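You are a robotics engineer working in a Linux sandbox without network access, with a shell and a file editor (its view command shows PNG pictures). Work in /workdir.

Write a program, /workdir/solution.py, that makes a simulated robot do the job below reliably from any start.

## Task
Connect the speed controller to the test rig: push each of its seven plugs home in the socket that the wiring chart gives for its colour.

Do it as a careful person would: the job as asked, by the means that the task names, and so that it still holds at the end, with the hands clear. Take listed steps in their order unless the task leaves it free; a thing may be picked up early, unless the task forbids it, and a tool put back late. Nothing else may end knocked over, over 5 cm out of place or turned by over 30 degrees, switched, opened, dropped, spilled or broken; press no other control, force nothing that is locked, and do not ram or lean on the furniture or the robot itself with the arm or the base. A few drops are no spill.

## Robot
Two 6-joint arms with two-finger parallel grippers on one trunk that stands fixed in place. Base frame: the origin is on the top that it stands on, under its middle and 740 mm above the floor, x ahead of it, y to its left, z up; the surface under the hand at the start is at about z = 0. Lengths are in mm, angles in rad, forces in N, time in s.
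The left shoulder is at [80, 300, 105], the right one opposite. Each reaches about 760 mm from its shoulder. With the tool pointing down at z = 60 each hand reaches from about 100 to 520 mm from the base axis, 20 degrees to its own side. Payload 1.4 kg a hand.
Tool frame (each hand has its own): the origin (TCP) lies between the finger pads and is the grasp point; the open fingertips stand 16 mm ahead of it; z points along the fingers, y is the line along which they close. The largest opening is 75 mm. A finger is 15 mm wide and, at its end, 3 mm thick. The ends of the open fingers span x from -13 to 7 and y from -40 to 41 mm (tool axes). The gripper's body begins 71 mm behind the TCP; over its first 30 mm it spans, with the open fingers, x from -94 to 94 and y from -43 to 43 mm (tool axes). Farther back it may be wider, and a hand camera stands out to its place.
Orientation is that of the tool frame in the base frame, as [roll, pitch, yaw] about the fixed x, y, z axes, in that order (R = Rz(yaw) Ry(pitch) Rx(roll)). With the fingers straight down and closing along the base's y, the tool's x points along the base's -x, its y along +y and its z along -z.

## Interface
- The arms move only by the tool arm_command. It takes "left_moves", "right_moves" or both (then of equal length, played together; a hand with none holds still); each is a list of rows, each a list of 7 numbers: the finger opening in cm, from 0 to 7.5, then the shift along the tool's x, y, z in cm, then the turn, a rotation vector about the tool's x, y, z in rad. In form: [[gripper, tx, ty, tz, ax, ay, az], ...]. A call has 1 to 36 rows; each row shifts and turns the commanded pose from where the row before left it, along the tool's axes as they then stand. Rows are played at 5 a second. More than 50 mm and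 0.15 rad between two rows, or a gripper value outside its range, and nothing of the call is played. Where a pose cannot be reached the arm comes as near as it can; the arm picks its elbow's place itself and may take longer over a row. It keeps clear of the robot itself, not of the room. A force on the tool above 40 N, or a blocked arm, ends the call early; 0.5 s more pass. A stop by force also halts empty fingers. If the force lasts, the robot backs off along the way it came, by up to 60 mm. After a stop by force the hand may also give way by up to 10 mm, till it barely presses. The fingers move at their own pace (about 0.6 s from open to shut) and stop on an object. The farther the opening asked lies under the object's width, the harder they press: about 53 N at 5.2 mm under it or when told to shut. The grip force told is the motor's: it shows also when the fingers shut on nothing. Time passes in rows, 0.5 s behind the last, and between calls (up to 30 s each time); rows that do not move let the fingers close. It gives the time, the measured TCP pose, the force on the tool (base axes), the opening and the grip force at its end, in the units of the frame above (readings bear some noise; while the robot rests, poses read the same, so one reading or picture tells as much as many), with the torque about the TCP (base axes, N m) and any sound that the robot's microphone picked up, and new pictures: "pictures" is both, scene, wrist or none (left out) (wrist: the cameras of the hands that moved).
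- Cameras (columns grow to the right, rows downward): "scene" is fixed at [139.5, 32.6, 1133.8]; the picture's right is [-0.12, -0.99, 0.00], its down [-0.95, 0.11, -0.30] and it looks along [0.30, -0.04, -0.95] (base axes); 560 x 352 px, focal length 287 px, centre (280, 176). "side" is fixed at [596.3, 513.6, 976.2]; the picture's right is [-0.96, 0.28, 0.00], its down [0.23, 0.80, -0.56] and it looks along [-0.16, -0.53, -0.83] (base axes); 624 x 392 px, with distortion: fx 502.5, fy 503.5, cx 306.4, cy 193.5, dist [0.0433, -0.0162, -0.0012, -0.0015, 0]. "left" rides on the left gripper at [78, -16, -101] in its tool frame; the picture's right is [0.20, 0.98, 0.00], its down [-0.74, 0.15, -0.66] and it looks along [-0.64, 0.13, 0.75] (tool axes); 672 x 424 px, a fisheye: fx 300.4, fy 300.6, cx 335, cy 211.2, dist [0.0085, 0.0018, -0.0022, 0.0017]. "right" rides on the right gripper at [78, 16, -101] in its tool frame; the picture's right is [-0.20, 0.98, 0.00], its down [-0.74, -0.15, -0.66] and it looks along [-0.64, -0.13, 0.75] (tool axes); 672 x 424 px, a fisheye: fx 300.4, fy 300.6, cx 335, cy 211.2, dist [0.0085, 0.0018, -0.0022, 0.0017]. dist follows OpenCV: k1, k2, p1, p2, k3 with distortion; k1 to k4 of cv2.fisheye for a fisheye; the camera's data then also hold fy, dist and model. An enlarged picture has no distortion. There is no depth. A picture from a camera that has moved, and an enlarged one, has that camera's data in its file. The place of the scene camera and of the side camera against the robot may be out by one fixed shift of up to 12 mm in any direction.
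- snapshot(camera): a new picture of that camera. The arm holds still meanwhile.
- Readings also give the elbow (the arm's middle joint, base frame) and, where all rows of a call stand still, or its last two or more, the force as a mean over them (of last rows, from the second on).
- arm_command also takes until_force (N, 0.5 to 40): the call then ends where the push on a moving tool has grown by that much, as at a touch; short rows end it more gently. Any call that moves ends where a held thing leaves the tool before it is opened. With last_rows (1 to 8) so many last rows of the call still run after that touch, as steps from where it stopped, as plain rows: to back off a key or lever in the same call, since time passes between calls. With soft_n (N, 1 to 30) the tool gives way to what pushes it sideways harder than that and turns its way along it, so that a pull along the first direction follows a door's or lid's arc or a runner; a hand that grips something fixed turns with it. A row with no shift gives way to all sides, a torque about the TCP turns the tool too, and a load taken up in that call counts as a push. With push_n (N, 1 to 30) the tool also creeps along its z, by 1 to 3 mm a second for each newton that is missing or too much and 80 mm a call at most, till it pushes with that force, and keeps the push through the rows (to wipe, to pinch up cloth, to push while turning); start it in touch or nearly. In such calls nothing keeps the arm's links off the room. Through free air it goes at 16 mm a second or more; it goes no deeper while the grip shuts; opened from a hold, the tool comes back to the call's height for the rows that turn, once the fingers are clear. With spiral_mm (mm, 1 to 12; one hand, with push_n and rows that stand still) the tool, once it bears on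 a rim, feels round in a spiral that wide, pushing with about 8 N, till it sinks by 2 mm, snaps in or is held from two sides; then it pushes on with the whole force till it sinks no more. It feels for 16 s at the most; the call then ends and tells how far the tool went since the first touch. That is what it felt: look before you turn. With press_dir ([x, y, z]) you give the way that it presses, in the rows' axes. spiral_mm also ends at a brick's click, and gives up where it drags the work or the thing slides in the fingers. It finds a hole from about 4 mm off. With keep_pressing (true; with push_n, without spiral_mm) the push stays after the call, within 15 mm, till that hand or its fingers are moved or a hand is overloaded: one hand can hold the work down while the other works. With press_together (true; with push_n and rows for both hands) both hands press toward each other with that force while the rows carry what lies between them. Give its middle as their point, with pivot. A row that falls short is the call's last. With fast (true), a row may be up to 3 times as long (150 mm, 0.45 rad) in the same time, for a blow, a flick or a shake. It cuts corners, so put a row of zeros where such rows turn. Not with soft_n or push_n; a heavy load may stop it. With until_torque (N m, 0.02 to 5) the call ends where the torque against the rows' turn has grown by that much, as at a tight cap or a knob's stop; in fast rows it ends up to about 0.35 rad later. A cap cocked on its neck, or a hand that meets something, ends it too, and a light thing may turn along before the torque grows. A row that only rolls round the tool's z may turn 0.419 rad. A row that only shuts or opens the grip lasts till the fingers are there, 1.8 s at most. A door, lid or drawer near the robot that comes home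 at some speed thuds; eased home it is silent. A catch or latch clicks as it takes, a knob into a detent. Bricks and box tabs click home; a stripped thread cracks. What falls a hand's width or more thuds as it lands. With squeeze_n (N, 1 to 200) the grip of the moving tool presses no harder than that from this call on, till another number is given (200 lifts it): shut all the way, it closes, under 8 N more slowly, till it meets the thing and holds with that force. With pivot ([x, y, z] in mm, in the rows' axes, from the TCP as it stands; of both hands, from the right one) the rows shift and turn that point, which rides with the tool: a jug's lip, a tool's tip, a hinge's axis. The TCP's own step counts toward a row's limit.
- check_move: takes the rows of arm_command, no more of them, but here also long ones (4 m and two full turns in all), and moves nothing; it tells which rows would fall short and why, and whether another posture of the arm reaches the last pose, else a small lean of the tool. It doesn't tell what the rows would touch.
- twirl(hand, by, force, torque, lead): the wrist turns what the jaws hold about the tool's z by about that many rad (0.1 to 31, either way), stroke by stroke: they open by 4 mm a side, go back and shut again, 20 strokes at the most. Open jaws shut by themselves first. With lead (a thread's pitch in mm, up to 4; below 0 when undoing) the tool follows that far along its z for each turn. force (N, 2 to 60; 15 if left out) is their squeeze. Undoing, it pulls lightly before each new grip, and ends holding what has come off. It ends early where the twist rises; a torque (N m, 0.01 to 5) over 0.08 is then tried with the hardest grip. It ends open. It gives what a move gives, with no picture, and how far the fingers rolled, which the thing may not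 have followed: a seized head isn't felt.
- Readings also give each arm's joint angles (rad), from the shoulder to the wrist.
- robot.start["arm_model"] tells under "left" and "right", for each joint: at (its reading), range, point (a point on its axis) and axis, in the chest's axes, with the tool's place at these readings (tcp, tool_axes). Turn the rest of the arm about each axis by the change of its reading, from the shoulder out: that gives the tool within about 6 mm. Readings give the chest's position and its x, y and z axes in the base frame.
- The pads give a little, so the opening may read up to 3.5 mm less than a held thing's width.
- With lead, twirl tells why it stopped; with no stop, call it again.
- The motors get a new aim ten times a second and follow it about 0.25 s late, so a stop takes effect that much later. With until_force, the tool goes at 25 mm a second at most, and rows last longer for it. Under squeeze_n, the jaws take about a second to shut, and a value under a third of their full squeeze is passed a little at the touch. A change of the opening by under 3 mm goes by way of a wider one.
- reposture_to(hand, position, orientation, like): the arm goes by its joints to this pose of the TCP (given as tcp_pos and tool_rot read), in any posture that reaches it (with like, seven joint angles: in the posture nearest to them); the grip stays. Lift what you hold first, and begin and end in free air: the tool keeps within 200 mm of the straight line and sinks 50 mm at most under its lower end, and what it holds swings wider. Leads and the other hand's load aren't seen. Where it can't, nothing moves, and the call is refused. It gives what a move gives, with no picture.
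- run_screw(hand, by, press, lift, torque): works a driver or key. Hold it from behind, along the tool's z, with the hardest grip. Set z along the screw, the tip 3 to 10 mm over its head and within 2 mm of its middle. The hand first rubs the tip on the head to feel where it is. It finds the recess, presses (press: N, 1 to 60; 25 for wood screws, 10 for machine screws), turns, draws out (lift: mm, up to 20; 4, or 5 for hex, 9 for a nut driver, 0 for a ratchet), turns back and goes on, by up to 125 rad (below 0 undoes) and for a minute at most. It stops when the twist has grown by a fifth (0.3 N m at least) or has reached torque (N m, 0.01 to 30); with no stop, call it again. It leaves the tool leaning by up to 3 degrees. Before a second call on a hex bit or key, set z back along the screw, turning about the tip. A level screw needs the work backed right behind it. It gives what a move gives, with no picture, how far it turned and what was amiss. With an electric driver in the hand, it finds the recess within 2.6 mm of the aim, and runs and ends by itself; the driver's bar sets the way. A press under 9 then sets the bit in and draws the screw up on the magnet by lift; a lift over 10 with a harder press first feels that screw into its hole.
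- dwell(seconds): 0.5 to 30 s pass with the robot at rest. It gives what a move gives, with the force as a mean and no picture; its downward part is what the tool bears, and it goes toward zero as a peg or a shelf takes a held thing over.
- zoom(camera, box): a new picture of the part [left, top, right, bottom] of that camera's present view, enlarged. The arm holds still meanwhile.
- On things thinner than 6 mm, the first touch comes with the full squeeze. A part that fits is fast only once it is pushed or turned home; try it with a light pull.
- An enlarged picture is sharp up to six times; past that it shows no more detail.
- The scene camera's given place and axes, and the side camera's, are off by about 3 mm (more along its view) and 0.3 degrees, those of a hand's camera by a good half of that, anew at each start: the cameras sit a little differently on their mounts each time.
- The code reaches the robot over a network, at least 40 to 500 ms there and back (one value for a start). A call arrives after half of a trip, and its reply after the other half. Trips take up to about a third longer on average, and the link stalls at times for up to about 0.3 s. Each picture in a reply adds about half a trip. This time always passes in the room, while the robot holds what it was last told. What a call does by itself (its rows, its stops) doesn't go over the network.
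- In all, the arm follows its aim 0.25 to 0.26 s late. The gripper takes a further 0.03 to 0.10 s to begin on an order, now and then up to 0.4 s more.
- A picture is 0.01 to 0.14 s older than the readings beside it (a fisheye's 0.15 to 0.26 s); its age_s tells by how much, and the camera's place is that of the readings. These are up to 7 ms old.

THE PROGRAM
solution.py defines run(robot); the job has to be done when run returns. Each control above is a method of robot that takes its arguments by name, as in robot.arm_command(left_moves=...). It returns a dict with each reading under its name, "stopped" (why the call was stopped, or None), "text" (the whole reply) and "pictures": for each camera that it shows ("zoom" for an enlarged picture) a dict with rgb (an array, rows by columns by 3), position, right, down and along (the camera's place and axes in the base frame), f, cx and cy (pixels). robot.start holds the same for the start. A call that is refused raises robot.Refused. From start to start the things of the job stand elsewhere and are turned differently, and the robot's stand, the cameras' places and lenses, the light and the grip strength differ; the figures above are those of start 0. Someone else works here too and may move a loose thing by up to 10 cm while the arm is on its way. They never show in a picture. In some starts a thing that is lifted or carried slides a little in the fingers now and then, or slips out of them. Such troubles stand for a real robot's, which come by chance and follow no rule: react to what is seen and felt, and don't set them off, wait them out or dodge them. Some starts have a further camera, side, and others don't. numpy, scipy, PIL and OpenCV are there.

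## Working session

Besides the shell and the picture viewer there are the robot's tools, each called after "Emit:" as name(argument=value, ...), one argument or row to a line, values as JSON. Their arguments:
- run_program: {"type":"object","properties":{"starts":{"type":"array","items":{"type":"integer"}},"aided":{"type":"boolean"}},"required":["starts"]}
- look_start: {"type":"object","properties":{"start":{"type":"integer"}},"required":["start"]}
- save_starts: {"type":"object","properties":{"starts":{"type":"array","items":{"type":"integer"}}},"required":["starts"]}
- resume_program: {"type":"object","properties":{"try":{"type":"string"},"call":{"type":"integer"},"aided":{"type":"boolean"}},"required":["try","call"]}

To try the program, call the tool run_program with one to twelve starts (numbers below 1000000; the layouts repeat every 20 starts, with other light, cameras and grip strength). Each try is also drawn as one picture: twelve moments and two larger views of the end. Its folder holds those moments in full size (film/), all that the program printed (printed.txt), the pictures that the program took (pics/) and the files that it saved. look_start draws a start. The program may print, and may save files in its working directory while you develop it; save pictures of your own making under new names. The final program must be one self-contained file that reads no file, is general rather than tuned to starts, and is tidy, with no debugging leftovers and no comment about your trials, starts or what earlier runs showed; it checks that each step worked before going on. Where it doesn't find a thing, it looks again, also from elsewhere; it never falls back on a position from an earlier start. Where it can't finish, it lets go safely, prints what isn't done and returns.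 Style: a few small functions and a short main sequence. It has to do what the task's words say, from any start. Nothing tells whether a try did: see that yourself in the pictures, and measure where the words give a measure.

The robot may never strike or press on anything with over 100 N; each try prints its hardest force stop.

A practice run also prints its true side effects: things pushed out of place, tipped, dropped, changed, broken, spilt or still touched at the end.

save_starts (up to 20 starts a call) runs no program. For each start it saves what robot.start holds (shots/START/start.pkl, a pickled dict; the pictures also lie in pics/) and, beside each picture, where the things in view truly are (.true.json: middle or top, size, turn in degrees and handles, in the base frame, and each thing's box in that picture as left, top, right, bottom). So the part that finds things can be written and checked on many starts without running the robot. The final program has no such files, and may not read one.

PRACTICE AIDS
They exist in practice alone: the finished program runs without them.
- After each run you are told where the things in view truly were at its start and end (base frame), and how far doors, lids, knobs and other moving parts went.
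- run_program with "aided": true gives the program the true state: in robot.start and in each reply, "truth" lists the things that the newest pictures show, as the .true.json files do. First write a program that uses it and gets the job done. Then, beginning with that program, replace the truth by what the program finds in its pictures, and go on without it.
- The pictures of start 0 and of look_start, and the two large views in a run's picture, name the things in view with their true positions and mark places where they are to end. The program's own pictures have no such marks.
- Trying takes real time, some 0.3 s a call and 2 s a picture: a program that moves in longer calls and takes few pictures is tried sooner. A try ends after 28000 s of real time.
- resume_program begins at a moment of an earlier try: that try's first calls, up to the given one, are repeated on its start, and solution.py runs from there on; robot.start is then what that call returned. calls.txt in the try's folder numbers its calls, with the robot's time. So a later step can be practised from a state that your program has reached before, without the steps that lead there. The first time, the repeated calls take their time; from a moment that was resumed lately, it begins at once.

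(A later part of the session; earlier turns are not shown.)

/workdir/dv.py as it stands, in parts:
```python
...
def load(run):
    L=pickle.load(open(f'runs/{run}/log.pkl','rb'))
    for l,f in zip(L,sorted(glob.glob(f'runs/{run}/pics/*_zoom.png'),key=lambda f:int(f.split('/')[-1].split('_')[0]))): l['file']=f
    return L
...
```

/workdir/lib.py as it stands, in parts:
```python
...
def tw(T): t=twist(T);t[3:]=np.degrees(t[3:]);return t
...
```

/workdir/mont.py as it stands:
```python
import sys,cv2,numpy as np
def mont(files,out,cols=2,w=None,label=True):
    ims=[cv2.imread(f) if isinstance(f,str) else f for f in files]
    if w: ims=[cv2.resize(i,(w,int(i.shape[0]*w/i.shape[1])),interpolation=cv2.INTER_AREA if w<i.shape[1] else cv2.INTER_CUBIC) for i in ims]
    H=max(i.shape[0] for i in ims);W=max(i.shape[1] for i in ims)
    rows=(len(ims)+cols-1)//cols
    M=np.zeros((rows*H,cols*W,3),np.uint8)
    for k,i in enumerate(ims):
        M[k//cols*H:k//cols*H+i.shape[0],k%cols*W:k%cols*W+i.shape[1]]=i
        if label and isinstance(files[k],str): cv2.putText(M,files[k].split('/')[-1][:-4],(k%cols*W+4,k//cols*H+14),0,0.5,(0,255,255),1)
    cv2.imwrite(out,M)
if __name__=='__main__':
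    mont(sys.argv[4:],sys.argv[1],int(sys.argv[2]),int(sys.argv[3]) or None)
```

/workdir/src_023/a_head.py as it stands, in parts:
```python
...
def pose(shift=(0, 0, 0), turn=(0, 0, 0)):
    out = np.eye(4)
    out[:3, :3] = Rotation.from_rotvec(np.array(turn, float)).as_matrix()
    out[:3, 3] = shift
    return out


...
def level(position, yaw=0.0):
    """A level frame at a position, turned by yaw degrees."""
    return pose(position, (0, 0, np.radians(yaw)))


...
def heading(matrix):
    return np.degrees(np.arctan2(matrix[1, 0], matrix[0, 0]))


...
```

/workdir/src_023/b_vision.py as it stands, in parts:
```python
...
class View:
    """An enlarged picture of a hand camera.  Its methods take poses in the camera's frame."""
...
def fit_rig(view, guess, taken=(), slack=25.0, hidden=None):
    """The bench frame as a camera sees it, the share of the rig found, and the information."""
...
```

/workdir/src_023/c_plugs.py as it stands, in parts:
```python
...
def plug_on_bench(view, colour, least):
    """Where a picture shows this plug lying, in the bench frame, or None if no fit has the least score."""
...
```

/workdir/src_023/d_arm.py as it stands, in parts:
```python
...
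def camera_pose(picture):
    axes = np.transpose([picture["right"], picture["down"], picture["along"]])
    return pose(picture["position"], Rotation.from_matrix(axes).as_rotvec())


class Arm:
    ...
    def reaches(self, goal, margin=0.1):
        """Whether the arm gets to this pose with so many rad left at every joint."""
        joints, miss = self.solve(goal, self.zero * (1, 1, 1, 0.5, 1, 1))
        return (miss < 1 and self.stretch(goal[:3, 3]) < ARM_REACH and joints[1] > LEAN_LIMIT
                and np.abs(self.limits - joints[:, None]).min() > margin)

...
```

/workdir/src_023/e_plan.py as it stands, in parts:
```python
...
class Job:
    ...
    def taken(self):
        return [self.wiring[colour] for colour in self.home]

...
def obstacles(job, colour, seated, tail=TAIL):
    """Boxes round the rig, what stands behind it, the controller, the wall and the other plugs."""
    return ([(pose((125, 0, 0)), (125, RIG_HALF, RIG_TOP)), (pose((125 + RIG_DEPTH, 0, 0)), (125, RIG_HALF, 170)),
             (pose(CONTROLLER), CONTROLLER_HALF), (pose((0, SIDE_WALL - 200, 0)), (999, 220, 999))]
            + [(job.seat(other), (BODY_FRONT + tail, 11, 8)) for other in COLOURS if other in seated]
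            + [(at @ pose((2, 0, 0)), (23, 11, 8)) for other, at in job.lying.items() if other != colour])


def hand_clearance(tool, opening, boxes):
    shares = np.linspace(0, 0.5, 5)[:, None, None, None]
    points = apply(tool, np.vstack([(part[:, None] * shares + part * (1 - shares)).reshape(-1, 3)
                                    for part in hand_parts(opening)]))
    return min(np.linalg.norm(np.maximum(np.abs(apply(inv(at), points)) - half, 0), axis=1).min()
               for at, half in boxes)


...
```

Emit:
resume_program(
  try="023_start100",
  call=222,
  aided=true,
)

```text
start 100: the program ran to its end; ended at 388 s after 2 calls; force stops 0; side effects: none; picture: runs/024_start100/film.png
truly, at the start (base frame, mm): green loom lead middle [304.0, -110.0, 4.0]; green loom plug middle [338.0, -46.0, 8.0], turned 3.0 degrees; purple loom lead middle [333.0, -127.0, 4.0]; purple loom plug middle [435.0, -69.0, 8.0], turned 1.0 degrees; yellow loom lead middle [260.0, -160.0, 4.0]; yellow loom plug middle [373.0, -212.0, 8.0], turned -86.0 degrees; orange loom lead middle [255.0, -187.0, 4.0]; orange loom plug middle [388.0, -254.0, 8.0], turned -92.0 degrees; blue loom lead middle [311.0, 144.0, 4.0]; blue loom plug middle [342.0, 63.0, 8.0], turned 180.0 degrees; red loom lead middle [298.0, 185.0, 4.0]; red loom plug middle [378.0, 117.0, 8.0], turned -178.0 degrees; white loom lead middle [272.0, 217.0, 4.0]; white loom plug middle [417.0, 267.0, 8.0], turned -87.0 degrees; scrap tray middle [335.0, 480.0, 13.0], turned -93.0 degrees; brass thumb nut middle [285.0, 662.0, 110.0], turned -90.0 degrees
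truly, at the end (base frame, mm): green loom lead middle [360.0, -84.0, 14.0]; green loom plug middle [483.0, -55.0, 38.0], turned -89.0 degrees; purple loom lead middle [328.0, -152.0, 11.0]; purple loom plug middle [483.0, -205.0, 38.0], turned -90.0 degrees; yellow loom lead middle [333.0, -125.0, 14.0]; yellow loom plug middle [483.0, -130.0, 38.0], turned -91.0 degrees; orange loom lead middle [255.0, -187.0, 4.0]; orange loom plug middle [388.0, -254.0, 8.0], turned -92.0 degrees; blue loom lead middle [346.0, 158.0, 15.0]; blue loom plug middle [482.0, 170.0, 38.0], turned -89.0 degrees; red loom lead middle [349.0, 109.0, 11.0]; red loom plug middle [483.0, 20.0, 38.0], turned -90.0 degrees; white loom lead middle [308.0, 209.0, 4.0]; white loom plug middle [471.0, 249.0, 8.0], turned -88.0 degrees; scrap tray middle [335.0, 480.0, 13.0], turned -93.0 degrees
time_s: 388.2
left_tcp_pos: [469.6, 248.7, 44.0]
left_tool_rot: [3.087, 0.519, 3.053]
left_ft_force: [-0.3, 0.1, 1.0]
left_ft_torque: [-0.02, 0.01, 0.02]
left_finger_gap: 0.0
left_gripper_force: 40.7
left_joint angles: [0.154, 0.288, 0.0, 1.861, 0.478, 1.656, 0.056]
left_elbow: [154.0, 284.1, 358.5]
right_tcp_pos: [286.3, -343.1, 184.7]
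right_tool_rot: [3.137, 0.328, 3.14]
right_ft_force: [0.4, 1.4, 0.3]
right_ft_torque: [-0.03, -0.02, -0.04]
right_finger_gap: 74.9
right_gripper_force: 0.0
right_joint angles: [-0.202, -0.26, 0.0, 1.805, 1.276, 1.503, -0.19]
right_elbow: [14.9, -290.9, 357.2]
left joints allow a turn about the tool's z of: [2.094, -2.094]
chest position: [-0.2, -0.1, 105.0]
chest axes: [[1.0, 0.0, 0.0], [0.0, 1.0, 0.0], [0.0, 0.0, 1.0]]
{'name': 'white loom plug', 'centre': [471.0, 249.0, 8.0], 'size': [21.0, 16.0, 38.0], 'yaw': -88.0, 'tilt': 90, 'foot_top_z': [0.0, 16.0]}
```

Emit:
resume_program(
  try="023_start100",
  call=221,
  aided=true,
)

```text
start 100: the program ran to its end; ended at 387 s after 2 calls; force stops 0; side effects: loom white plug is still touched; picture: runs/025_start100/film.png
truly, at the start (base frame, mm): green loom lead middle [304.0, -110.0, 4.0]; green loom plug middle [338.0, -46.0, 8.0], turned 3.0 degrees; purple loom lead middle [333.0, -127.0, 4.0]; purple loom plug middle [435.0, -69.0, 8.0], turned 1.0 degrees; yellow loom lead middle [260.0, -160.0, 4.0]; yellow loom plug middle [373.0, -212.0, 8.0], turned -86.0 degrees; orange loom lead middle [255.0, -187.0, 4.0]; orange loom plug middle [388.0, -254.0, 8.0], turned -92.0 degrees; blue loom lead middle [311.0, 144.0, 4.0]; blue loom plug middle [342.0, 63.0, 8.0], turned 180.0 degrees; red loom lead middle [298.0, 185.0, 4.0]; red loom plug middle [378.0, 117.0, 8.0], turned -178.0 degrees; white loom lead middle [272.0, 217.0, 4.0]; white loom plug middle [417.0, 267.0, 8.0], turned -87.0 degrees; scrap tray middle [335.0, 480.0, 13.0], turned -93.0 degrees; brass thumb nut middle [285.0, 662.0, 110.0], turned -90.0 degrees
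truly, at the end (base frame, mm): green loom lead middle [360.0, -84.0, 14.0]; green loom plug middle [483.0, -55.0, 38.0], turned -89.0 degrees; purple loom lead middle [328.0, -152.0, 11.0]; purple loom plug middle [483.0, -205.0, 38.0], turned -90.0 degrees; yellow loom lead middle [333.0, -125.0, 14.0]; yellow loom plug middle [483.0, -130.0, 38.0], turned -91.0 degrees; orange loom lead middle [255.0, -187.0, 4.0]; orange loom plug middle [388.0, -254.0, 8.0], turned -92.0 degrees; blue loom lead middle [346.0, 158.0, 15.0]; blue loom plug middle [482.0, 170.0, 38.0], turned -89.0 degrees; red loom lead middle [349.0, 109.0, 11.0]; red loom plug middle [483.0, 20.0, 38.0], turned -90.0 degrees; white loom lead middle [307.0, 208.0, 11.0]; white loom plug middle [468.0, 244.0, 37.0], turned -90.0 degrees; scrap tray middle [335.0, 480.0, 13.0], turned -93.0 degrees
time_s: 387.0
left_tcp_pos: [454.4, 248.5, 36.9]
left_tool_rot: [3.086, 0.463, 3.047]
left_ft_force: [0.1, 0.1, 0.9]
left_ft_torque: [-0.02, 0.0, 0.01]
left_finger_gap: 19.9
left_gripper_force: 52.9
left_joint angles: [0.159, 0.284, 0.0, 1.88, 0.518, 1.655, 0.058]
left_elbow: [153.0, 284.1, 358.5]
right_tcp_pos: [286.3, -343.1, 184.6]
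right_tool_rot: [3.137, 0.328, 3.14]
right_ft_force: [0.4, 1.4, 0.3]
right_ft_torque: [-0.03, -0.02, -0.04]
right_finger_gap: 74.9
right_gripper_force: 0.0
right_joint angles: [-0.202, -0.26, 0.0, 1.805, 1.276, 1.503, -0.19]
right_elbow: [14.9, -290.9, 357.2]
left joints allow a turn about the tool's z of: [2.094, -2.094]
chest position: [-0.2, -0.1, 105.0]
chest axes: [[1.0, 0.0, 0.0], [0.0, 1.0, 0.0], [0.0, 0.0, 1.0]]
{'name': 'white loom plug', 'centre': [468.0, 244.0, 37.0], 'size': [21.0, 16.0, 38.0], 'yaw': -90.0, 'tilt': 91, 'foot_top_z': [29.0, 46.0]}
```

Emit:
resume_program(
  try="023_start100",
  call=225,
  aided=true,
)

```text
start 100: the program ran to its end; ended at 397 s after 2 calls; force stops 0; side effects: none; picture: runs/026_start100/film.png
truly, at the start (base frame, mm): green loom lead middle [304.0, -110.0, 4.0]; green loom plug middle [338.0, -46.0, 8.0], turned 3.0 degrees; purple loom lead middle [333.0, -127.0, 4.0]; purple loom plug middle [435.0, -69.0, 8.0], turned 1.0 degrees; yellow loom lead middle [260.0, -160.0, 4.0]; yellow loom plug middle [373.0, -212.0, 8.0], turned -86.0 degrees; orange loom lead middle [255.0, -187.0, 4.0]; orange loom plug middle [388.0, -254.0, 8.0], turned -92.0 degrees; blue loom lead middle [311.0, 144.0, 4.0]; blue loom plug middle [342.0, 63.0, 8.0], turned 180.0 degrees; red loom lead middle [298.0, 185.0, 4.0]; red loom plug middle [378.0, 117.0, 8.0], turned -178.0 degrees; white loom lead middle [272.0, 217.0, 4.0]; white loom plug middle [417.0, 267.0, 8.0], turned -87.0 degrees; scrap tray middle [335.0, 480.0, 13.0], turned -93.0 degrees; brass thumb nut middle [285.0, 662.0, 110.0], turned -90.0 degrees
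truly, at the end (base frame, mm): green loom lead middle [360.0, -84.0, 14.0]; green loom plug middle [483.0, -55.0, 38.0], turned -89.0 degrees; purple loom lead middle [328.0, -152.0, 11.0]; purple loom plug middle [483.0, -205.0, 38.0], turned -90.0 degrees; yellow loom lead middle [333.0, -125.0, 14.0]; yellow loom plug middle [483.0, -130.0, 38.0], turned -91.0 degrees; orange loom lead middle [255.0, -187.0, 4.0]; orange loom plug middle [388.0, -254.0, 8.0], turned -92.0 degrees; blue loom lead middle [346.0, 158.0, 15.0]; blue loom plug middle [482.0, 170.0, 38.0], turned -89.0 degrees; red loom lead middle [349.0, 109.0, 11.0]; red loom plug middle [483.0, 20.0, 38.0], turned -90.0 degrees; white loom lead middle [308.0, 209.0, 4.0]; white loom plug middle [471.0, 249.0, 8.0], turned -88.0 degrees; scrap tray middle [335.0, 480.0, 13.0], turned -93.0 degrees
time_s: 396.6
left_tcp_pos: [470.7, 248.2, 44.4]
left_tool_rot: [3.089, 0.524, 3.051]
left_ft_force: [1.6, 0.0, 1.6]
left_ft_torque: [-0.02, 0.03, 0.01]
left_finger_gap: 0.0
left_gripper_force: 40.7
left_joint angles: [0.154, 0.288, 0.0, 1.861, 0.473, 1.655, 0.056]
left_elbow: [154.0, 284.1, 358.5]
right_tcp_pos: [286.3, -343.0, 184.6]
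right_tool_rot: [3.137, 0.328, 3.14]
right_ft_force: [0.3, 1.4, 0.4]
right_ft_torque: [-0.02, -0.01, -0.03]
right_finger_gap: 74.9
right_gripper_force: 0.0
right_joint angles: [-0.201, -0.26, 0.0, 1.805, 1.276, 1.503, -0.188]
right_elbow: [14.9, -290.9, 357.2]
left joints allow a turn about the tool's z of: [2.094, -2.094]
chest position: [-0.2, -0.1, 105.0]
chest axes: [[1.0, 0.0, 0.0], [0.0, 1.0, 0.0], [0.0, 0.0, 1.0]]
{'name': 'white loom plug', 'centre': [471.0, 249.0, 8.0], 'size': [21.0, 16.0, 38.0], 'yaw': -88.0, 'tilt': 90, 'foot_top_z': [0.0, 16.0]}
```

```bash
cd /workdir && cp solution_final_023.py solution.py && cat src/c_plugs.py && cat dv.py t_park.py
```

```text
# ---------------------------------------------------------------- the plugs

def box_corners(middle, half):
    return np.array(middle, float) + np.array(list(itertools.product((-1, 1), repeat=3))) * half


def colour_fields(view, colour):
    """How much each pixel looks like a plug of this colour (0 to 1), and a field for its edges."""
    hue, saturation, value = cv2.split(cv2.cvtColor(view.rgb, cv2.COLOR_RGB2HSV))
    vivid = saturation * value / (value + 20)
    if colour == "white":
        light = view.grey / view.bench_grey()
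        return np.clip((light - 0.9) / 0.45, 0, 1.3) * np.clip((0.35 - vivid) / 0.15, 0, 1), light
    away = {name: 180 - np.abs(180 - np.abs(hue - own)) for name, own in HUES.items()}
    other = np.minimum.reduce([np.full_like(hue, 40)] + [away[name] for name in HUES if name != colour])
    own = np.clip((other - away[colour]) / 8 + 0.5, 0, 1)
    likeness = own * np.clip(2 * vivid / SATURATIONS[colour] - 0.7, 0, 1)
    return likeness, vivid * np.minimum(3 * own * np.clip((vivid - 0.15) / 0.35, 0, 1), 1)


def plug_patches(colour, tail_weight=1.0):
    """Where a plug shows its colour and where not.  Only its top tells a white one from the bench."""
    halo = [(box_corners(middle, half + 3.5), -1.0) for middle, half, _ in (BODY, NOSE)]
    tail = [(box_corners((-17, 0, 0), (3, 2.3, 2.3)), -3 * tail_weight),
            (box_corners((-26, 0, 0), (3, 1.3, 1.3)), 2 * tail_weight)]
    nose, body = ([(box_corners(middle, half - 0.5), float(colour != "white")),
                   (box_corners(middle + UP * (half - 0.5), (half - 0.5) * (1 - UP)), 1.0)]
                  for middle, half, _ in (NOSE, BODY))
    from_behind, from_ahead = halo + nose + body + tail, halo + tail[::-1] + nose + body
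    return lambda seen: from_behind if inv(seen)[0, 3] < -BODY_FRONT else from_ahead


def plug_outline(seen, colour):
    """Points, tangents and outward directions round a plug, or round the top of a white one."""
    eye, rows = inv(seen)[:3, 3], []
    for (middle, half, radius), axis in itertools.product((BODY, NOSE), range(3)):
        along, reach = np.eye(3)[axis], half[axis] - radius - 0.5
        for first, second in itertools.product((-1, 1), repeat=2):
            side = first * np.roll(along, 1) + second * np.roll(along, 2)
            edge = middle + side * (half - radius)
            faces_seen, on_top = ((eye - edge) * side > 0).sum(), colour == "white" and side[2] > 0
            if faces_seen == 1 and (colour != "white" or on_top or side[0] < 0):
                bulge = unit(np.cross(along, eye - edge))
                outward = bulge = bulge * np.sign(bulge @ side)
            elif faces_seen == 2 and on_top:
                bulge, outward = unit(side - 0.5 * UP), unit(side - 2 * UP)
            else:
                continue
            rows += [(edge + radius * bulge + t * along, along, outward, bulge)
                     for t in np.linspace(-reach, reach, int(1.5 * reach) + 1)]
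    points, tangents, outward, bulge = np.array(rows).transpose(1, 0, 2)
    sight, clear = points + 0.9 * bulge - eye, np.ones(len(points), bool)
    for middle, half, _ in (BODY, NOSE, RELIEF):
        near, far = np.sort([(middle - half - eye) / sight, (middle + half - eye) / sight], axis=0)
        clear &= (near.max(1) > far.min(1)) | (near.max(1) > 1) & (colour == "white")
    return points[clear], tangents[clear], outward[clear]


def fit_plug(view, colour, fields, guesses, height, spread):
    """Fit a plug at this height near the best of the guesses: its pose in the camera's frame, and a score."""
    patches, likeness = plug_patches(colour), fields[0] * (1 - view.hand)
    guess = view.at_height(match(view, likeness, guesses, patches, 12)[1], height)
    spine = np.outer([1, -1], np.arange(14, 23))[..., None] * (1, 0, 0) + 3 * UP
    nose, tail = view.sample(view.rgb.max(axis=2) + 255 * view.hand, view.pixels(apply(guess, spine)), 255).min(1)
    if nose < 0.6 * tail:  # the black sleeve belongs at the tail
        reversed_guesses = [other for other in guesses if other[:3, 0] @ guess[:3, 0] < -0.7]
        guess = view.at_height(match(view, likeness, reversed_guesses, patches, 12)[1], height)
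    found, share, _ = fit_edges(view, fields[1], guess, lambda at: plug_outline(at, colour),
                                view.hand, spread, (3, 2.5, 2, 1.5, 1, 0.7, 0.7), 0.06, 0.7)
    return found, share * match(view, likeness, [found], plug_patches(colour, 0), 0)[0]


def plug_on_bench(view, colour, least):
    """Where a picture shows this plug lying, in the bench frame, or None if no fit has the least score."""
    fields, seen = colour_fields(view, colour), inv(view.camera)
    above = view.flatten(fields[0] * (1 - view.hand), seen @ pose((-200, 0, 12)), 400, 1120, 0.5)
    blobs = cv2.blur(above, (9, 9)) - cv2.blur(cv2.morphologyEx(above, cv2.MORPH_OPEN, np.ones((18, 18))), (9, 9))
    paint(blobs, (box_corners(CONTROLLER, CONTROLLER_HALF)[:, :2] + (400, 560)) / 2, 0.0)
    best = (least, None)
    for _ in range(5):
        _, strength, _, peak = cv2.minMaxLoc(blobs)
        cv2.circle(blobs, peak, 12, 0, -1)
        for dip, height, likelihood in RESTS:
            if strength < 0.25 or best[0] > 0.7:
                break
            spot = (2 * peak[0] - 400, 2 * peak[1] - 560, height)
            guesses = [seen @ level(spot, yaw) @ pose(turn=(0, dip, 0)) for yaw in range(0, 360, 12)]
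            spread = (4, 4, 1, 0.02 + dip / 4, 0.02 + dip / 4, 0.17)
            found, score = fit_plug(view, colour, fields, guesses, height, spread)
            if score * likelihood > best[0] and view.shows(apply(found, box_corners((6, 0, 0), (19, 10, 8)))).all():
                best = (score * likelihood, view.camera @ found)
    view.score = round(best[0], 2)  # dev
    if best[1] is not None: view.plugs.append((colour, seen @ best[1], False))  # dev
    return best[1]


def rear_outline(seen, front):
    """A plug's edges that fingers don't hide, up to x = front, and the rim of its black sleeve."""
    points, tangents, outward = plug_outline(seen, None)
    free = (np.abs(tangents[:, 1]) > 0.5) | (points[:, 0] < 0) & (tangents[:, 2] > 0.5) & (points[:, 2] < 1)
    free &= points[:, 0] < front
    rim = np.array([(0, np.sin(a), np.cos(a)) for a in np.linspace(-1.3, 1.3, 14)])
    return (np.vstack([points[free], SLEEVE_RADIUS * rim - (BODY_FRONT, 0, 0)]),
            np.vstack([tangents[free], np.cross(rim, (1, 0, 0))]), np.vstack([outward[free], rim]))


def plug_from_behind(view, guess, constrain, spread, front):
    """Fit a plug of any colour by its rear face and sleeve: its pose in the camera's frame, or None."""
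    circle = np.array([(0, np.sin(a), np.cos(a)) for a in np.arange(8) * np.pi / 4])
    patches = [(box_corners((-BODY_FRONT, 0, 0), (0, 9.5, 7)), 1.0),
               ((SLEEVE_RADIUS - 0.3) * circle - (BODY_FRONT, 0, 0), -1.0),
               (box_corners((-27, 0, -1), (6, 4, 3.5)), 0.0)]
    light = np.log(view.rgb + 25)
    contrast, rough = match(view, light.max(axis=2), [guess], lambda _: patches, 8, 4)
    smooth = cv2.GaussianBlur(light, (0, 0), 0.14 * view.f / guess[2, 3])
    found, share, _ = fit_edges(view, smooth, constrain(rough, smooth), lambda seen: rear_outline(seen, front),
                                0 * view.hand, spread, (2, 1.5, 1.5, 1, 0.8, 0.8), 0.03)
    view.score = '%.2f/%.2f' % (contrast, share); view.plugs.append(('', found, True))  # dev
    return found if contrast > 0.2 and share > 0.5 else None


def tipped(view, field, seen):
    """The pose tipped about the rear face, so that the top face ends where it is seen to end."""
    hinge, rim = pose((-BODY_FRONT, 0, 0)), np.linspace((12, -5, 8), (12, 5, 8), 9)
    poses = [seen @ hinge @ pose(turn=(0, pitch, 0)) @ inv(hinge) for pitch in np.arange(0.25, -0.4, -0.01)]
    profile = view.sample(field, np.array([view.pixels(apply(at, rim)) for at in poses]))
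    change = np.median(np.linalg.norm(profile[2:] - profile[:-2], axis=2), axis=1)
    return poses[(change > 0.16).argmax() + 2] if change.max() > 0.16 else seen


def plug_in_hand(view, mount, guess):
    """A held plug's pose in the tool frame, or None.  Its lead's pull may have tipped it."""
    def between_fingers(seen, field):
        return tipped(view, field, inv(mount) @ pose((0, -(mount @ seen)[1, 3], 0)) @ mount @ seen)

    found = plug_from_behind(view, inv(mount) @ guess, between_fingers, (2, 0.7, 2, 0.02, 0.1, 0.01), NOSE_TIP + 1)
    return None if found is None else mount @ found


def plug_in_socket(view, seat):
    """The pose of a plug that is in this socket, home or not, or None."""
    for out in (0, 8):
        found = plug_from_behind(view, inv(view.camera) @ pose((-out, 0, 0)) @ seat,
                                 lambda seen, _: view.at_height(seen, SOCKET_Z), (4, 2, 0.3, 0.01, 0.01, 0.06), 0)
        if found is not None and abs((view.camera @ found)[1, 3] - seat[1, 3]) < 6:
            return view.camera @ found
    return None
from lib import *
def load(run):
    L=pickle.load(open(f'runs/{run}/log.pkl','rb'))
    for l,f in zip(L,sorted(glob.glob(f'runs/{run}/pics/*_zoom.png'),key=lambda f:int(f.split('/')[-1].split('_')[0]))): l['file']=f
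    return L
def view(run,l):
    rgb=cv2.imread(l['file'])[...,::-1]
    return View(dict(rgb=rgb,f=l['f'],cx=l['centre'][0]+.5,cy=l['centre'][1]+.5),l['after'],l['mount'],l['gap'])
def draw(run,l):
    v=view(run,l);im=cv2.imread(l['file'])[...,::-1].copy();N=l['notes']
    X=apply(inv(l['after']),rig_model(())[1][0]);dots(im,v.pixels(X[X[:,2]>20]),(0,255,0),1)
    for c,p,held in N.get('plugs',()):
        up=np.eye(3)[np.argmax(abs((l['after']@p)[2,:3]))]
        dots(im,v.pixels(apply(p,rear_outline(p,26)[0] if held else plug_outline(p,c)[0])),(0,255,255),1.3)
    for f,e,s in N.get('tips',()): cv2.polylines(im,[cv2.convexHull(v.pixels(apply(f,e)).astype('i'))],True,(255,0,0))
    cv2.putText(im,'%d %s %s'%(l['n'],l['side'][0],l['fn'][-1]),(5,25),0,.9,(255,255,0),2)
    return bgr(im)
if __name__=='__main__':
    run=sys.argv[1];L=load(run);a=sys.argv[4:]
    sel=[l for l in L if not a or any((int(x.split('-')[0])<=l['n']<=int(x.split('-')[-1])) if x[0].isdigit() else x in l['fn'][-1] for x in a)]
    mont.mont([draw(run,l) for l in sel],'v/a.png',int(sys.argv[2]),int(sys.argv[3]))
import glob,re,sys,numpy as np
for f in sorted(glob.glob('runs/01[2-9]*/notes.txt')+glob.glob('runs/02*/notes.txt')):
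    L=open(f).read().split('\n');cur=None
    for i,l in enumerate(L):
        if l.startswith('=='): w=l.split();main,subj=w[1],w[3]
        if l.startswith('    spot') and main!=subj and subj==sys.argv[1]:
            spot=re.findall(r'-?\d+\.?\d*',l)
            sees=[];bad=0;started=False
            for m in L[i:]:
                w=m.replace('[',' ').replace(']',' ').split()
                if w[:1]==['see'] and subj in w and not started: k=w.index(subj);sees.append(np.array(list(map(float,w[k+2:k+4]))))
                if w[:2]==['closed'] : pass
                if w[:1]==['!!'] and w[1]==subj: bad+=1
                if w[:2]==['==',subj]: seen_own=True
                if w[:1]==['plug'] and 'seen_own' in globals() and seen_own: started=True
            seen_own=False
            print(f[5:-10],main,'from',spot[3:5],'to',spot[:2],'room',min(map(float,spot[5:])) if spot[5:] else '', 'moved %.0f'%np.linalg.norm(sees[-1]-sees[0]) if sees else '', 'BAD %d'%bad if bad else '')
```

```bash
cd /workdir && cat src/b_vision.py; cat src/zz_drop.txt src/zz_stick.txt
```

```text
# ---------------------------------------------------------------- pictures and model fitting

def hand_parts(gap):
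    """Point sets whose convex hulls cover the two fingers and the palm."""
    finger = FINGER + [0, gap / 2, 0]
    return [finger, finger * [1, -1, 1], PALM]


def paint(canvas, pixels, value):
    """Fill the convex hull of some points of a picture."""
    cv2.fillConvexPoly(canvas, cv2.convexHull((8 * pixels).astype(np.int32)), value, shift=3)


def white_balanced(rgb):
    """The picture without the colour cast that its light, nearly grey parts show."""
    pixels = rgb[::4, ::4].reshape(-1, 3) + 1
    grey = pixels.mean(1, keepdims=True)
    plain = (np.abs(pixels / grey - 1).max(1) < 0.2) & (grey[:, 0] >= np.median(grey))
    return rgb / np.median((pixels / grey)[plain], axis=0) if plain.any() else rgb


class View:
    """An enlarged picture of a hand camera.  Its methods take poses in the camera's frame."""

    def __init__(self, picture, camera, mount, gap):
        self.camera = camera
        self.plugs = []  # dev
        self.rgb = white_balanced(cv2.GaussianBlur(np.asarray(picture["rgb"], np.float32), (0, 0), 0.7))
        self.grey = self.rgb.mean(axis=2)
        self.f = picture["f"]
        self.centre = np.array([picture["cx"], picture["cy"]]) - 0.5
        self.size = np.array(self.grey.shape[::-1])
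        self.hand = np.zeros(self.grey.shape, np.float32)
        for part in hand_parts(gap):
            paint(self.hand, self.pixels(apply(inv(mount), part)), 1.0)
        margin = 2 * int(self.f / 70) + 1
        self.hand = cv2.dilate(self.hand, np.ones((margin, margin)))

    def pixels(self, points):
        return self.centre + self.f * points[..., :2] / np.maximum(points[..., 2:], 5.0)

    def ray(self, pixel):
        return unit(np.r_[(np.asarray(pixel) - self.centre) / self.f, 1.0])

    def shows(self, points, border=3):
        """Which points lie inside the picture."""
        at = self.pixels(points)
        return (points[:, 2] > 20) & (at > border).all(1) & (at < self.size - border).all(1)

    def sample(self, field, pixels, outside=0.0):
        pixels = pixels.astype(np.float32)
        return cv2.remap(field, pixels[..., 0], pixels[..., 1], cv2.INTER_LINEAR,
                         borderValue=(outside,) * 3)

    def flatten(self, field, plane, width, height, scale):
        """A square-on picture of a patch round a plane's origin: its x right, its y down."""
        x, y = np.meshgrid(np.arange(-width / 2, width / 2, 1 / scale),
                           np.arange(-height / 2, height / 2, 1 / scale))
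        return self.sample(field, self.pixels(apply(plane, np.dstack([x, y, 0 * x]))))

    def at_height(self, seen, height):
        """The pose slid along the line of sight to this height over the bench."""
        sight = seen[:3, 3]
        return pose(sight * (height - self.camera[2, 3]) / (self.camera[2, :3] @ sight) - sight) @ seen

    def bench_grey(self):
        """How light the bench in front of the rig is."""
        bench = self.flatten(self.grey * (1 - self.hand), inv(self.camera) @ pose((-110, 0, 0)), 190, 800, 0.2)
        return np.percentile(bench[bench > 0] if bench.any() else self.grey, 60)


def match(view, field, guesses, patches, slack, px_per_mm=1.5):
    """Slide each guess across the picture by up to slack; return the best contrast and its pose.

    patches(pose) gives (corners, weight) in the thing's frame, in the order in which they cover
    each other: where the field should be high or low.
    """
    best = (-np.inf, guesses[0])
    distance = guesses[0][2, 3]
    scale = min(1.0, px_per_mm * distance / view.f)
    pad = int(slack * view.f / distance * scale) + 1
    small = cv2.resize(field, None, fx=scale, fy=scale, interpolation=cv2.INTER_AREA)
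    padded = cv2.copyMakeBorder(small, pad, pad, pad, pad, cv2.BORDER_REPLICATE)
    for guess in guesses:
        points, weights = zip(*patches(guess))
        placed = apply(guess, points)
        at = (view.pixels(placed) + 0.5) * scale - 0.5
        low = np.maximum(at.min((0, 1)), 0).astype(int)
        high = np.minimum(at.max((0, 1)) + 1, small.shape[::-1]).astype(int)
        template = np.zeros(np.maximum(high - low, 1)[::-1], np.float32)
        for corners, depths, weight in zip(at - low, placed[..., 2], weights):
            if depths.min() > 5:
                paint(template, corners, weight)
        lit, unlit = np.maximum(template, 0), np.maximum(-template, 0)
        if (high - low).min() < 4 or not lit.any() or not unlit.any():
            continue
        window = padded[low[1]:high[1] + 2 * pad, low[0]:high[0] + 2 * pad]
        scores = cv2.matchTemplate(window, lit / lit.sum() - unlit / unlit.sum(), cv2.TM_CCORR)
        _, score, _, place = cv2.minMaxLoc(scores)
        if score > best[0]:
            shift = (np.array(place) - pad) / scale * distance / view.f
            best = (score, pose((*shift, 0)) @ guess)
    return best


def find_edges(view, field, at, normals, reach, contrast):
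    """Along each normal, how far off the field falls most steeply, and whether it clearly does.

    In a field of colours the first clear change counts, whichever way it goes.
    """
    steps = np.arange(-np.ceil(reach) - 2, np.ceil(reach) + 2.1, 0.5)
    profile = view.sample(field, at[:, None] + steps[:, None] * normals[:, None])
    fall, steps = profile[:, :-4] - profile[:, 4:], steps[2:-2]
    if fall.ndim == 3:
        fall = np.linalg.norm(fall, axis=2)
        first = (fall > np.maximum(contrast, 0.25 * fall.max(1, keepdims=True))).argmax(1)
        fall *= steps < steps[first, None] + 6
    fall = np.maximum(fall, 0)
    peak = (fall * np.exp(-0.5 * (steps / (1.5 * reach)) ** 2)).argmax(1)
    top = fall[np.arange(len(at)), peak]
    crest = np.maximum(fall - 0.6 * top[:, None], 0) * (np.abs(steps - steps[peak, None]) <= 2.5)
    return (crest * steps).sum(1) / (crest.sum(1) + 1e-9), top > contrast


def fit_edges(view, field, guess, outline, hidden, spread, reaches, contrast, blur_px=0.0):
    """Refine a pose until the thing's outline lies on falling edges of the field.

    outline(pose) gives points with their tangents and outward directions, spread the guess's
    uncertainty in the thing's frame, reaches the search widths in mm, coarse to fine.
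    Returns the pose, the share of the outline that was found, and the information matrix.
    """
    found, share, prior = guess, 0.0, np.diag(1 / np.square(spread))
    information = np.zeros((6, 6))
    for reach in reaches:
        local, tangents, outward = outline(found)
        points, turn = apply(found, local), found[:3, :3]
        keep = view.shows(points) & (view.sample(hidden, view.pixels(points)[None])[0] == 0)
        if keep.sum() < 12:
            return guess, 0.0, information
        local, points, tangents, outward = local[keep], points[keep], tangents[keep], outward[keep]
        at = view.pixels(points)
        normals = unit((view.pixels(points + 0.1 * tangents @ turn.T) - at)[:, ::-1] * [1, -1])
        outside = view.pixels(points + 0.1 * outward @ turn.T) - at
        normals *= np.sign((outside * normals).sum(1, keepdims=True))
        reach_px = max(2.0, reach * view.f / np.median(points[:, 2]))
        offsets, clear = find_edges(view, field, at, normals, reach_px, contrast)
        depth = points[:, 2:]
        by_shift = view.f / depth * np.c_[normals, -(normals * points[:, :2] / depth).sum(1)] @ turn
        jacobian = np.c_[by_shift, np.cross(local, by_shift)]
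        drift, step = twist(inv(guess) @ found), np.zeros(6)
        for width in reach_px * np.array([1.0, 0.5, 0.3, 0.2, 0.2]):
            weights = clear / (1 + ((offsets - jacobian @ step) / width) ** 2) ** 2
            weights /= (0.6 + width) ** 2 * 2
            information = jacobian.T @ (weights[:, None] * jacobian)
            step = np.linalg.solve(information + prior, jacobian.T @ (weights * offsets) - prior @ drift)
        share = np.mean(clear & (np.abs(offsets - jacobian @ step) < 0.4 * reach_px + blur_px))
        found = found @ pose(step[:3], step[3:])
    return found, share, information


# ---------------------------------------------------------------- the rig

def rectangle(middle, first, second):
    """Corners, in order, of a rectangle with the given half sides."""
    return np.array(middle, float) + np.array([[-1, -1], [1, -1], [1, 1], [-1, 1]]) @ [first, second]


def rig_model(taken):
    """The rig's light and dark patches and its light-to-dark edges, without taken sockets."""
    patches, edges = [], []

    def border(corners, sign, count):
        for start, end in zip(corners, np.roll(corners, -1, 0)):
            outward = sign * unit((start + end) / 2 - corners.mean(0))
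            edges.extend((start + t * (end - start), unit(end - start), outward)
                         for t in np.linspace(0.15, 0.85, count))

    for index, y in enumerate(SOCKET_Y):
        label = rectangle((np.mean(LABEL_X), y, RIG_TOP), (np.ptp(LABEL_X) / 2, 0, 0), (0, LABEL_HALF, 0))
        patches += [(rectangle((0, y, 30), (0, 37.5, 0), (0, 0, 24)), -0.25), (label, 0.3)]
        border(label, 1, 8)
        edges += [((0, y + dy, RIG_FOOT), (0, 1, 0), (0, 0, 1)) for dy in np.linspace(-33, 33, 10)]
        if index not in taken:
            for (wide, high), sign in ((FRAME_HALF, 1), (HOLE_HALF, -1)):
                corners = rectangle((0, y, SOCKET_Z), (0, wide, 0), (0, 0, high))
                patches.append((corners, 1.0 * sign))
                border(corners, sign, 8 if sign > 0 else 4)
    return patches, np.array(edges, float).transpose(1, 0, 2)


def fit_rig(view, guess, taken=(), slack=25.0, hidden=None):
    """The bench frame as a camera sees it, the share of the rig found, and the information."""
    patches, (points, tangents, outward) = rig_model(taken)
    hidden = view.hand if hidden is None else np.maximum(view.hand, hidden)
    sockets = apply(guess, [(0, y, SOCKET_Z) for y in SOCKET_Y])
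    middle = view.ray(view.size / 2)
    pivot = pose((0, SOCKET_Y[np.argmax(unit(sockets) @ middle)], SOCKET_Z))
    points = points - pivot[:3, 3]
    found = guess @ pivot
    if slack:
        dark, light = np.percentile(view.grey[hidden == 0], (10, 99))
        field = np.clip(2.5 * (view.grey - dark) / (light - dark) - 1, -1, 1) * (1 - hidden)
        guesses = [found @ pose(found[2, :3] * dz, found[2, :3] * np.radians(turn))
                   for dz in (0, -10, 10) for turn in (0, -2, 2, -4, 4)]
        patches = [(corners - pivot[:3, 3], weight) for corners, weight in patches]
        found = match(view, field.astype(np.float32), guesses, lambda _: patches, slack, 0.8)[1]

    spread = (10, 10, 10, 0.05, 0.05, 0.05) if slack else (4, 4, 4, 0.012, 0.012, 0.012)
    found, share, information = fit_edges(view, view.grey, found, lambda _: (points, tangents, outward),
                                          hidden, spread, (5, 4, 3, 2, 1.2, 0.8, 0.8), 10.0)
    carry = adjoint(inv(pivot))
    return found @ inv(pivot), share, carry.T @ information @ carry


def socket_rings(view):
    """Rays to all light rings with a dark hole of a socket's proportions."""
    rays = []
    for limit in np.linspace(0.35, 0.7, 4) * np.percentile(view.grey, 99):
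        contours, tree = cv2.findContours((view.grey > limit).astype(np.uint8), cv2.RETR_CCOMP,
                                          cv2.CHAIN_APPROX_NONE)
        for contour, (_, _, child, parent) in zip(contours, tree[0] if contours else ()):
            area = cv2.contourArea(contour)
            if parent >= 0 or child < 0 or area < 60 or tree[0][child][0] >= 0:
                continue
            solid = area > 0.88 * cv2.contourArea(cv2.convexHull(contour))
            ray = view.ray(contour[:, 0].mean(0))
            if (solid and 0.1 < cv2.contourArea(contours[child]) / area < 0.5
                    and all(np.linalg.norm(ray - other) > 0.01 for other in rays)):
                rays.append(ray)
    return np.array(rays).reshape(-1, 3)


def search_rig(view, up):
    """Fit the rig with no guess but the way up.

    What lies outside the picture counts as not found: a part of the row also fits one socket off.
    """
    rays, tried, fits = socket_rings(view), [], [(None, 0.0, None)]
    for half, pair, middle in itertools.product((3, 2), itertools.combinations(rays, 2), rays):
        ranges = np.linalg.lstsq(np.transpose(pair), middle, rcond=None)[0]
        if ranges.min() < 0.2:
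            continue
        ends = ranges[:, None] * pair
        ends *= np.ptp(SOCKET_Y[:2 * half + 1]) / np.linalg.norm(ends[1] - ends[0])
        left = unit(ends[1] - ends[0])
        left *= np.sign(np.cross(left, up) @ middle)
        ahead = unit(np.cross(left, up))
        row = np.vstack([np.c_[ahead, left, np.cross(ahead, left), ends.mean(0)], (0, 0, 0, 1)])
        for y in SOCKET_Y[half:-half]:
            guess = row @ pose((0, -y, -SOCKET_Z))
            sockets = unit(apply(guess, [(0, y, SOCKET_Z) for y in SOCKET_Y]))
            hits = (np.linalg.norm(sockets[:, None] - rays, axis=2).min(1) < 0.01).sum()
            if hits >= 4 and all(np.linalg.norm(guess[:3, 3] - old) > 30 for old in tried):
                tried.append(guess[:3, 3])
                seen, share, information = fit_rig(view, guess)
                fits.append((seen, share * view.shows(apply(seen, rig_model(())[1][0])).mean(), information))
    return max(fits, key=lambda fit: fit[1])

# ---- fault injection: open the fingers part way through some carries
DROP=dict(n=0,rng=None,left=2)
_play2=Arm.play
def play2(s,targets,**k):
    if DROP['rng'] is None: DROP['rng']=np.random.default_rng(int(s.robot.start['pictures']['scene']['rgb'].sum())%100000)
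    r=DROP['rng']
    if 'until_force' in k and len(targets)>10 and s.holds_plug() and DROP['left'] and r.random()<0.3:
        DROP['left']-=1;cut=int(len(targets)*r.uniform(0.25,0.98))
        _play2(s,targets[:cut],**k);s.opening=26;_play2(s,[s.command]*3);s.opening=0;_play2(s,[s.command]*3)
        note('!! DROP at',tw(s.tool()@inv(GRIP))[[0,1,2,5]]);return 'dropped on purpose'
    return _play2(s,targets,**k)
Arm.play=play2
_note_look=look_over
def look_over(job,arm,*a,**k):
    v=_note_look(job,arm,*a,**k)
    try: T=[(t['name'].split()[0],np.round(apply(inv(arm.bench),t['centre'])).astype(int).tolist(),t.get('yaw'),t.get('tilt'),t.get('foot_top_z')) for t in (arm.robot.truth['things'] if isinstance(arm.robot.truth,dict) else arm.robot.truth) if 'plug' in t['name'] and t['name'].split()[0] not in job.home] if arm.robot.truth else ''
    except Exception as e: T=repr(e)+str(arm.robot.truth)[:300]
    if any(job.setbacks.values()): note('    truth [%d]'%v.n,T)
    return v

# ---- fault injection: some pushes are left out, so that the plug is left half in
STICK=dict(rng=None,n={})
_push_home=push_home
def push_home(job,arm,colour,grip):
    if STICK['rng'] is None: STICK['rng']=np.random.default_rng(int(arm.robot.start['pictures']['scene']['rgb'].sum())%100000)
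    n=STICK['n'][colour]=STICK['n'].get(colour,0)+1
    if n==1 and STICK['rng'].random()<0.5 or n==2 and STICK['rng'].random()<0.4:
        note('!! STICK',colour,n);return False
    return _push_home(job,arm,colour,grip)
```

```bash
cd /workdir && cat lib.py | head -30; ls shots | head -30 | tr '\n' ' '; cat > t_foot.py <<'EOF'
from lib import *
import json
st=pickle.load(open('shots/0/start.pkl','rb'))
class R: start=st; Refused=RuntimeError
job=Job(R);arm=job.arms[0]
for a in job.arms: a.bench=level((490,20,0))
job.wiring=dict(blue=5,green=2,orange=4,purple=0,red=3,white=6,yellow=1)
job.home=set(COLOURS)-{'white','orange'}
for n in (266,270,272,277,279):
    j=json.load(open(f'runs/023_start100/pics/{n}_zoom.json'));j['rgb']=cv2.imread(f'runs/023_start100/pics/{n}_zoom.png')[...,::-1]
    v=View(j,inv(arm.bench)@camera_pose(j),arm.mount,75)
    for s in (25,8,0):
        seen,share,_=fit_rig(v,inv(v.camera),job.taken(),s);v.camera=inv(seen)
    p=plug_on_bench(v,'white',0.45)
    print(n,round(share,2),v.score,None if p is None else tw(p))
    if p is not None:
        for tail in (TAIL,0):
            up=level(p[:3,3],heading(p))
            print([ (l,o,round(hand_clearance(up@pose((0,0,o/2*np.sin(abs(np.radians(l)))),(np.radians(l),-0.6*p[2,0],0))@GRIP,o,obstacles(job,'white',job.home,tail)),1)) for l in (0,10,20) for o in (36,29)], arm.reaches(up@GRIP))
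EOF
python3 t_foot.py
```

```text
import glob,pickle,mont,time,json,sys,os
for _f in sorted(glob.glob('/workdir/src/[a-y]_*.py')): exec(compile(open(_f).read(),_f,'exec'))
np.set_printoptions(precision=2,suppress=True,linewidth=190)
def rdpose(o,h): return pose(o[h+'_tcp_pos'],Rotation.from_euler('xyz',o[h+'_tool_rot']).as_rotvec())
def campose(c):
    T=np.eye(4);T[:3,:3]=Rotation.from_matrix(np.array([c['right'],c['down'],c['along']]).T).as_matrix();T[:3,3]=c['position'];return T

def tw(T): t=twist(T);t[3:]=np.degrees(t[3:]);return t
def dots(im,uv,col=(255,0,0),r=1):
    for p in uv:
        if abs(p).max()<3000: cv2.circle(im,(int(p[0]*8),int(p[1]*8)),int(8*r),col,-1,cv2.LINE_AA,3)
def bgr(im): return np.ascontiguousarray(np.clip(im,0,255).astype('u1')[...,::-1])
cv2.setNumThreads(1)
def note(*a): pass
0 1 10 11 12 13 14 15 16 17 18 19 2 3 4 5 6 7 8 9 266 0.94 0.73 [-25.26 218.61   7.85  -0.2    0.3    0.87]
[(0, 36, np.float64(0.2)), (0, 29, np.float64(0.2)), (10, 36, np.float64(0.0)), (10, 29, np.float64(0.0)), (20, 36, np.float64(0.0)), (20, 29, np.float64(0.0))] True
[(0, 36, np.float64(0.2)), (0, 29, np.float64(0.2)), (10, 36, np.float64(0.0)), (10, 29, np.float64(0.0)), (20, 36, np.float64(0.0)), (20, 29, np.float64(0.0))] True
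270 0.97 0.8 [-25.56 218.72   8.09  -0.03  -0.08   0.81]
[(0, 36, np.float64(0.5)), (0, 29, np.float64(0.5)), (10, 36, np.float64(0.0)), (10, 29, np.float64(0.0)), (20, 36, np.float64(0.0)), (20, 29, np.float64(0.0))] True
[(0, 36, np.float64(0.5)), (0, 29, np.float64(0.5)), (10, 36, np.float64(0.0)), (10, 29, np.float64(0.0)), (20, 36, np.float64(0.0)), (20, 29, np.float64(0.0))] True
272 0.98 0.7 [-25.46 218.67   8.05   0.02  -0.04   0.63]
[(0, 36, np.float64(0.5)), (0, 29, np.float64(0.5)), (10, 36, np.float64(0.0)), (10, 29, np.float64(0.0)), (20, 36, np.float64(0.0)), (20, 29, np.float64(0.0))] True
[(0, 36, np.float64(0.5)), (0, 29, np.float64(0.5)), (10, 36, np.float64(0.0)), (10, 29, np.float64(0.0)), (20, 36, np.float64(0.0)), (20, 29, np.float64(0.0))] True
277 0.98 0.69 [-25.43 218.63   8.05   0.01  -0.06   0.74]
[(0, 36, np.float64(0.5)), (0, 29, np.float64(0.5)), (10, 36, np.float64(0.0)), (10, 29, np.float64(0.0)), (20, 36, np.float64(0.0)), (20, 29, np.float64(0.0))] True
[(0, 36, np.float64(0.5)), (0, 29, np.float64(0.5)), (10, 36, np.float64(0.0)), (10, 29, np.float64(0.0)), (20, 36, np.float64(0.0)), (20, 29, np.float64(0.0))] True
279 0.98 0.68 [-25.43 218.65   8.02  -0.03  -0.04   0.76]
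[(0, 36, np.float64(0.5)), (0, 29, np.float64(0.5)), (10, 36, np.float64(0.0)), (10, 29, np.float64(0.0)), (20, 36, np.float64(0.0)), (20, 29, np.float64(0.0))] True
[(0, 36, np.float64(0.5)), (0, 29, np.float64(0.5)), (10, 36, np.float64(0.0)), (10, 29, np.float64(0.0)), (20, 36, np.float64(0.0)), (20, 29, np.float64(0.0))] True
```

```bash
cd /workdir && cat runs/023_start102/printed.txt; python3 - <<'EOF'
import json,glob
for f in sorted(glob.glob('/workdir/runs/023_start102/pics/*_zoom.json')):
    j=json.load(open(f));print(f.split('/')[-1][:3],[round(x) for x in j['position']],round(j['f']),end=' | ')
EOF
```

```text
yellow plug: it does not go in
All seven plugs are home.
003 [272, 243, 223] 819 | 006 [266, 195, 266] 819 | 008 [253, 272, 303] 819 | 013 [273, -245, 225] 819 | 015 [265, -196, 269] 819 | 018 [255, -273, 302] 819 | 022 [172, -92, 225] 284 | 026 [172, 94, 224] 286 | 029 [262, 156, 266] 706 | 030 [262, 156, 266] 638 | 031 [262, 156, 266] 614 | 033 [237, 187, 388] 366 | 037 [199, 224, 263] 348 | 041 [196, -73, 272] 348 | 044 [191, 34, 267] 359 | 047 [346, -81, 115] 449 | 056 [303, 22, 98] 1362 | 057 [303, 22, 98] 454 | 060 [333, 20, 110] 1335 | 061 [333, 20, 110] 385 | 083 [196, 175, 260] 345 | 086 [394, 316, 112] 568 | 096 [196, 139, 263] 348 | 098 [198, 130, 263] 350 | 101 [338, 269, 110] 406 | 109 [306, 205, 95] 1372 | 110 [306, 205, 95] 456 | 113 [333, 204, 94] 1375 | 114 [333, 204, 94] 392 | 125 [310, 202, 94] 1364 | 126 [310, 202, 94] 454 | 129 [333, 202, 95] 1364 | 130 [333, 202, 95] 392 | 146 [199, 137, 263] 347 | 149 [397, 282, 112] 525 | 154 [308, 53, 96] 1372 | 155 [308, 53, 96] 454 | 158 [331, 53, 94] 1386 | 159 [331, 53, 94] 394 | 177 [194, -157, 265] 348 | 179 [294, -170, 114] 599 | 188 [196, -176, 263] 349 | 190 [193, -57, 267] 349 | 193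 [427, -203, 116] 640 | 201 [305, -132, 97] 1362 | 202 [305, -132, 97] 453 | 206 [330, -132, 96] 1365 | 207 [330, -132, 96] 391 | 222 [196, 297, 262] 346 | 224 [287, 315, 111] 628 | 230 [308, 280, 94] 1372 | 231 [308, 280, 94] 452 | 234 [332, 279, 92] 1372 | 235 [332, 279, 91] 393 | 253 [194, -173, 262] 348 | 255 [252, -192, 114] 623 | 260 [306, -56, 99] 1362 | 261 [306, -56, 99] 450 | 264 [332, -57, 106] 1330 | 265 [332, -57, 106] 386 | 279 [309, -57, 104] 1330 | 280 [309, -57, 104] 445 | 283 [331, -56, 105] 1330 | 284 [331, -56, 105] 390 | 295 [309, -57, 105] 1330 | 296 [309, -57, 105] 445 | 298 [332, -56, 106] 1330 | 299 [332, -56, 106] 388 | 313 [194, -172, 262] 347 | 316 [196, -169, 264] 349 | 318 [262, -171, 114] 606 | 326 [306, -57, 97] 1362 | 327 [306, -57, 97] 448 | 330 [332, -56, 106] 1343 | 331 [332, -56, 105] 386 | 345 [194, -11, 265] 348 | 347 [289, -219, 114] 606 | 358 [194, 33, 266] 372 | 361 [199, 114, 262] 367 | 363 [285, -29, 113] 476 | 371 [309, 128, 95] 1372 | 372 [309, 128, 95] 454 | 376 [332, 127, 89] 1384 | 377 [332, 127, 89] 394 | 392 [294, -131, 182] 660 | 394 [296, -55, 183] 643 | 396 [295, 23, 187] 648 | 400 [298, 54, 184] 654 | 402 [299, 128, 180] 648 | 404 [300, 204, 178] 641 | 406 [298, 281, 177] 645 | 
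```

```bash
cd /workdir && P=runs/023_start102/pics && python3 mont.py v/a.png 4 390 $P/260_zoom.png $P/264_zoom.png $P/265_zoom.png $P/279_zoom.png $P/283_zoom.png $P/298_zoom.png $P/326_zoom.png $P/330_zoom.png $P/331_zoom.png $P/060_zoom.png $P/113_zoom.png $P/129_zoom.png
```

```text
(no output)
```

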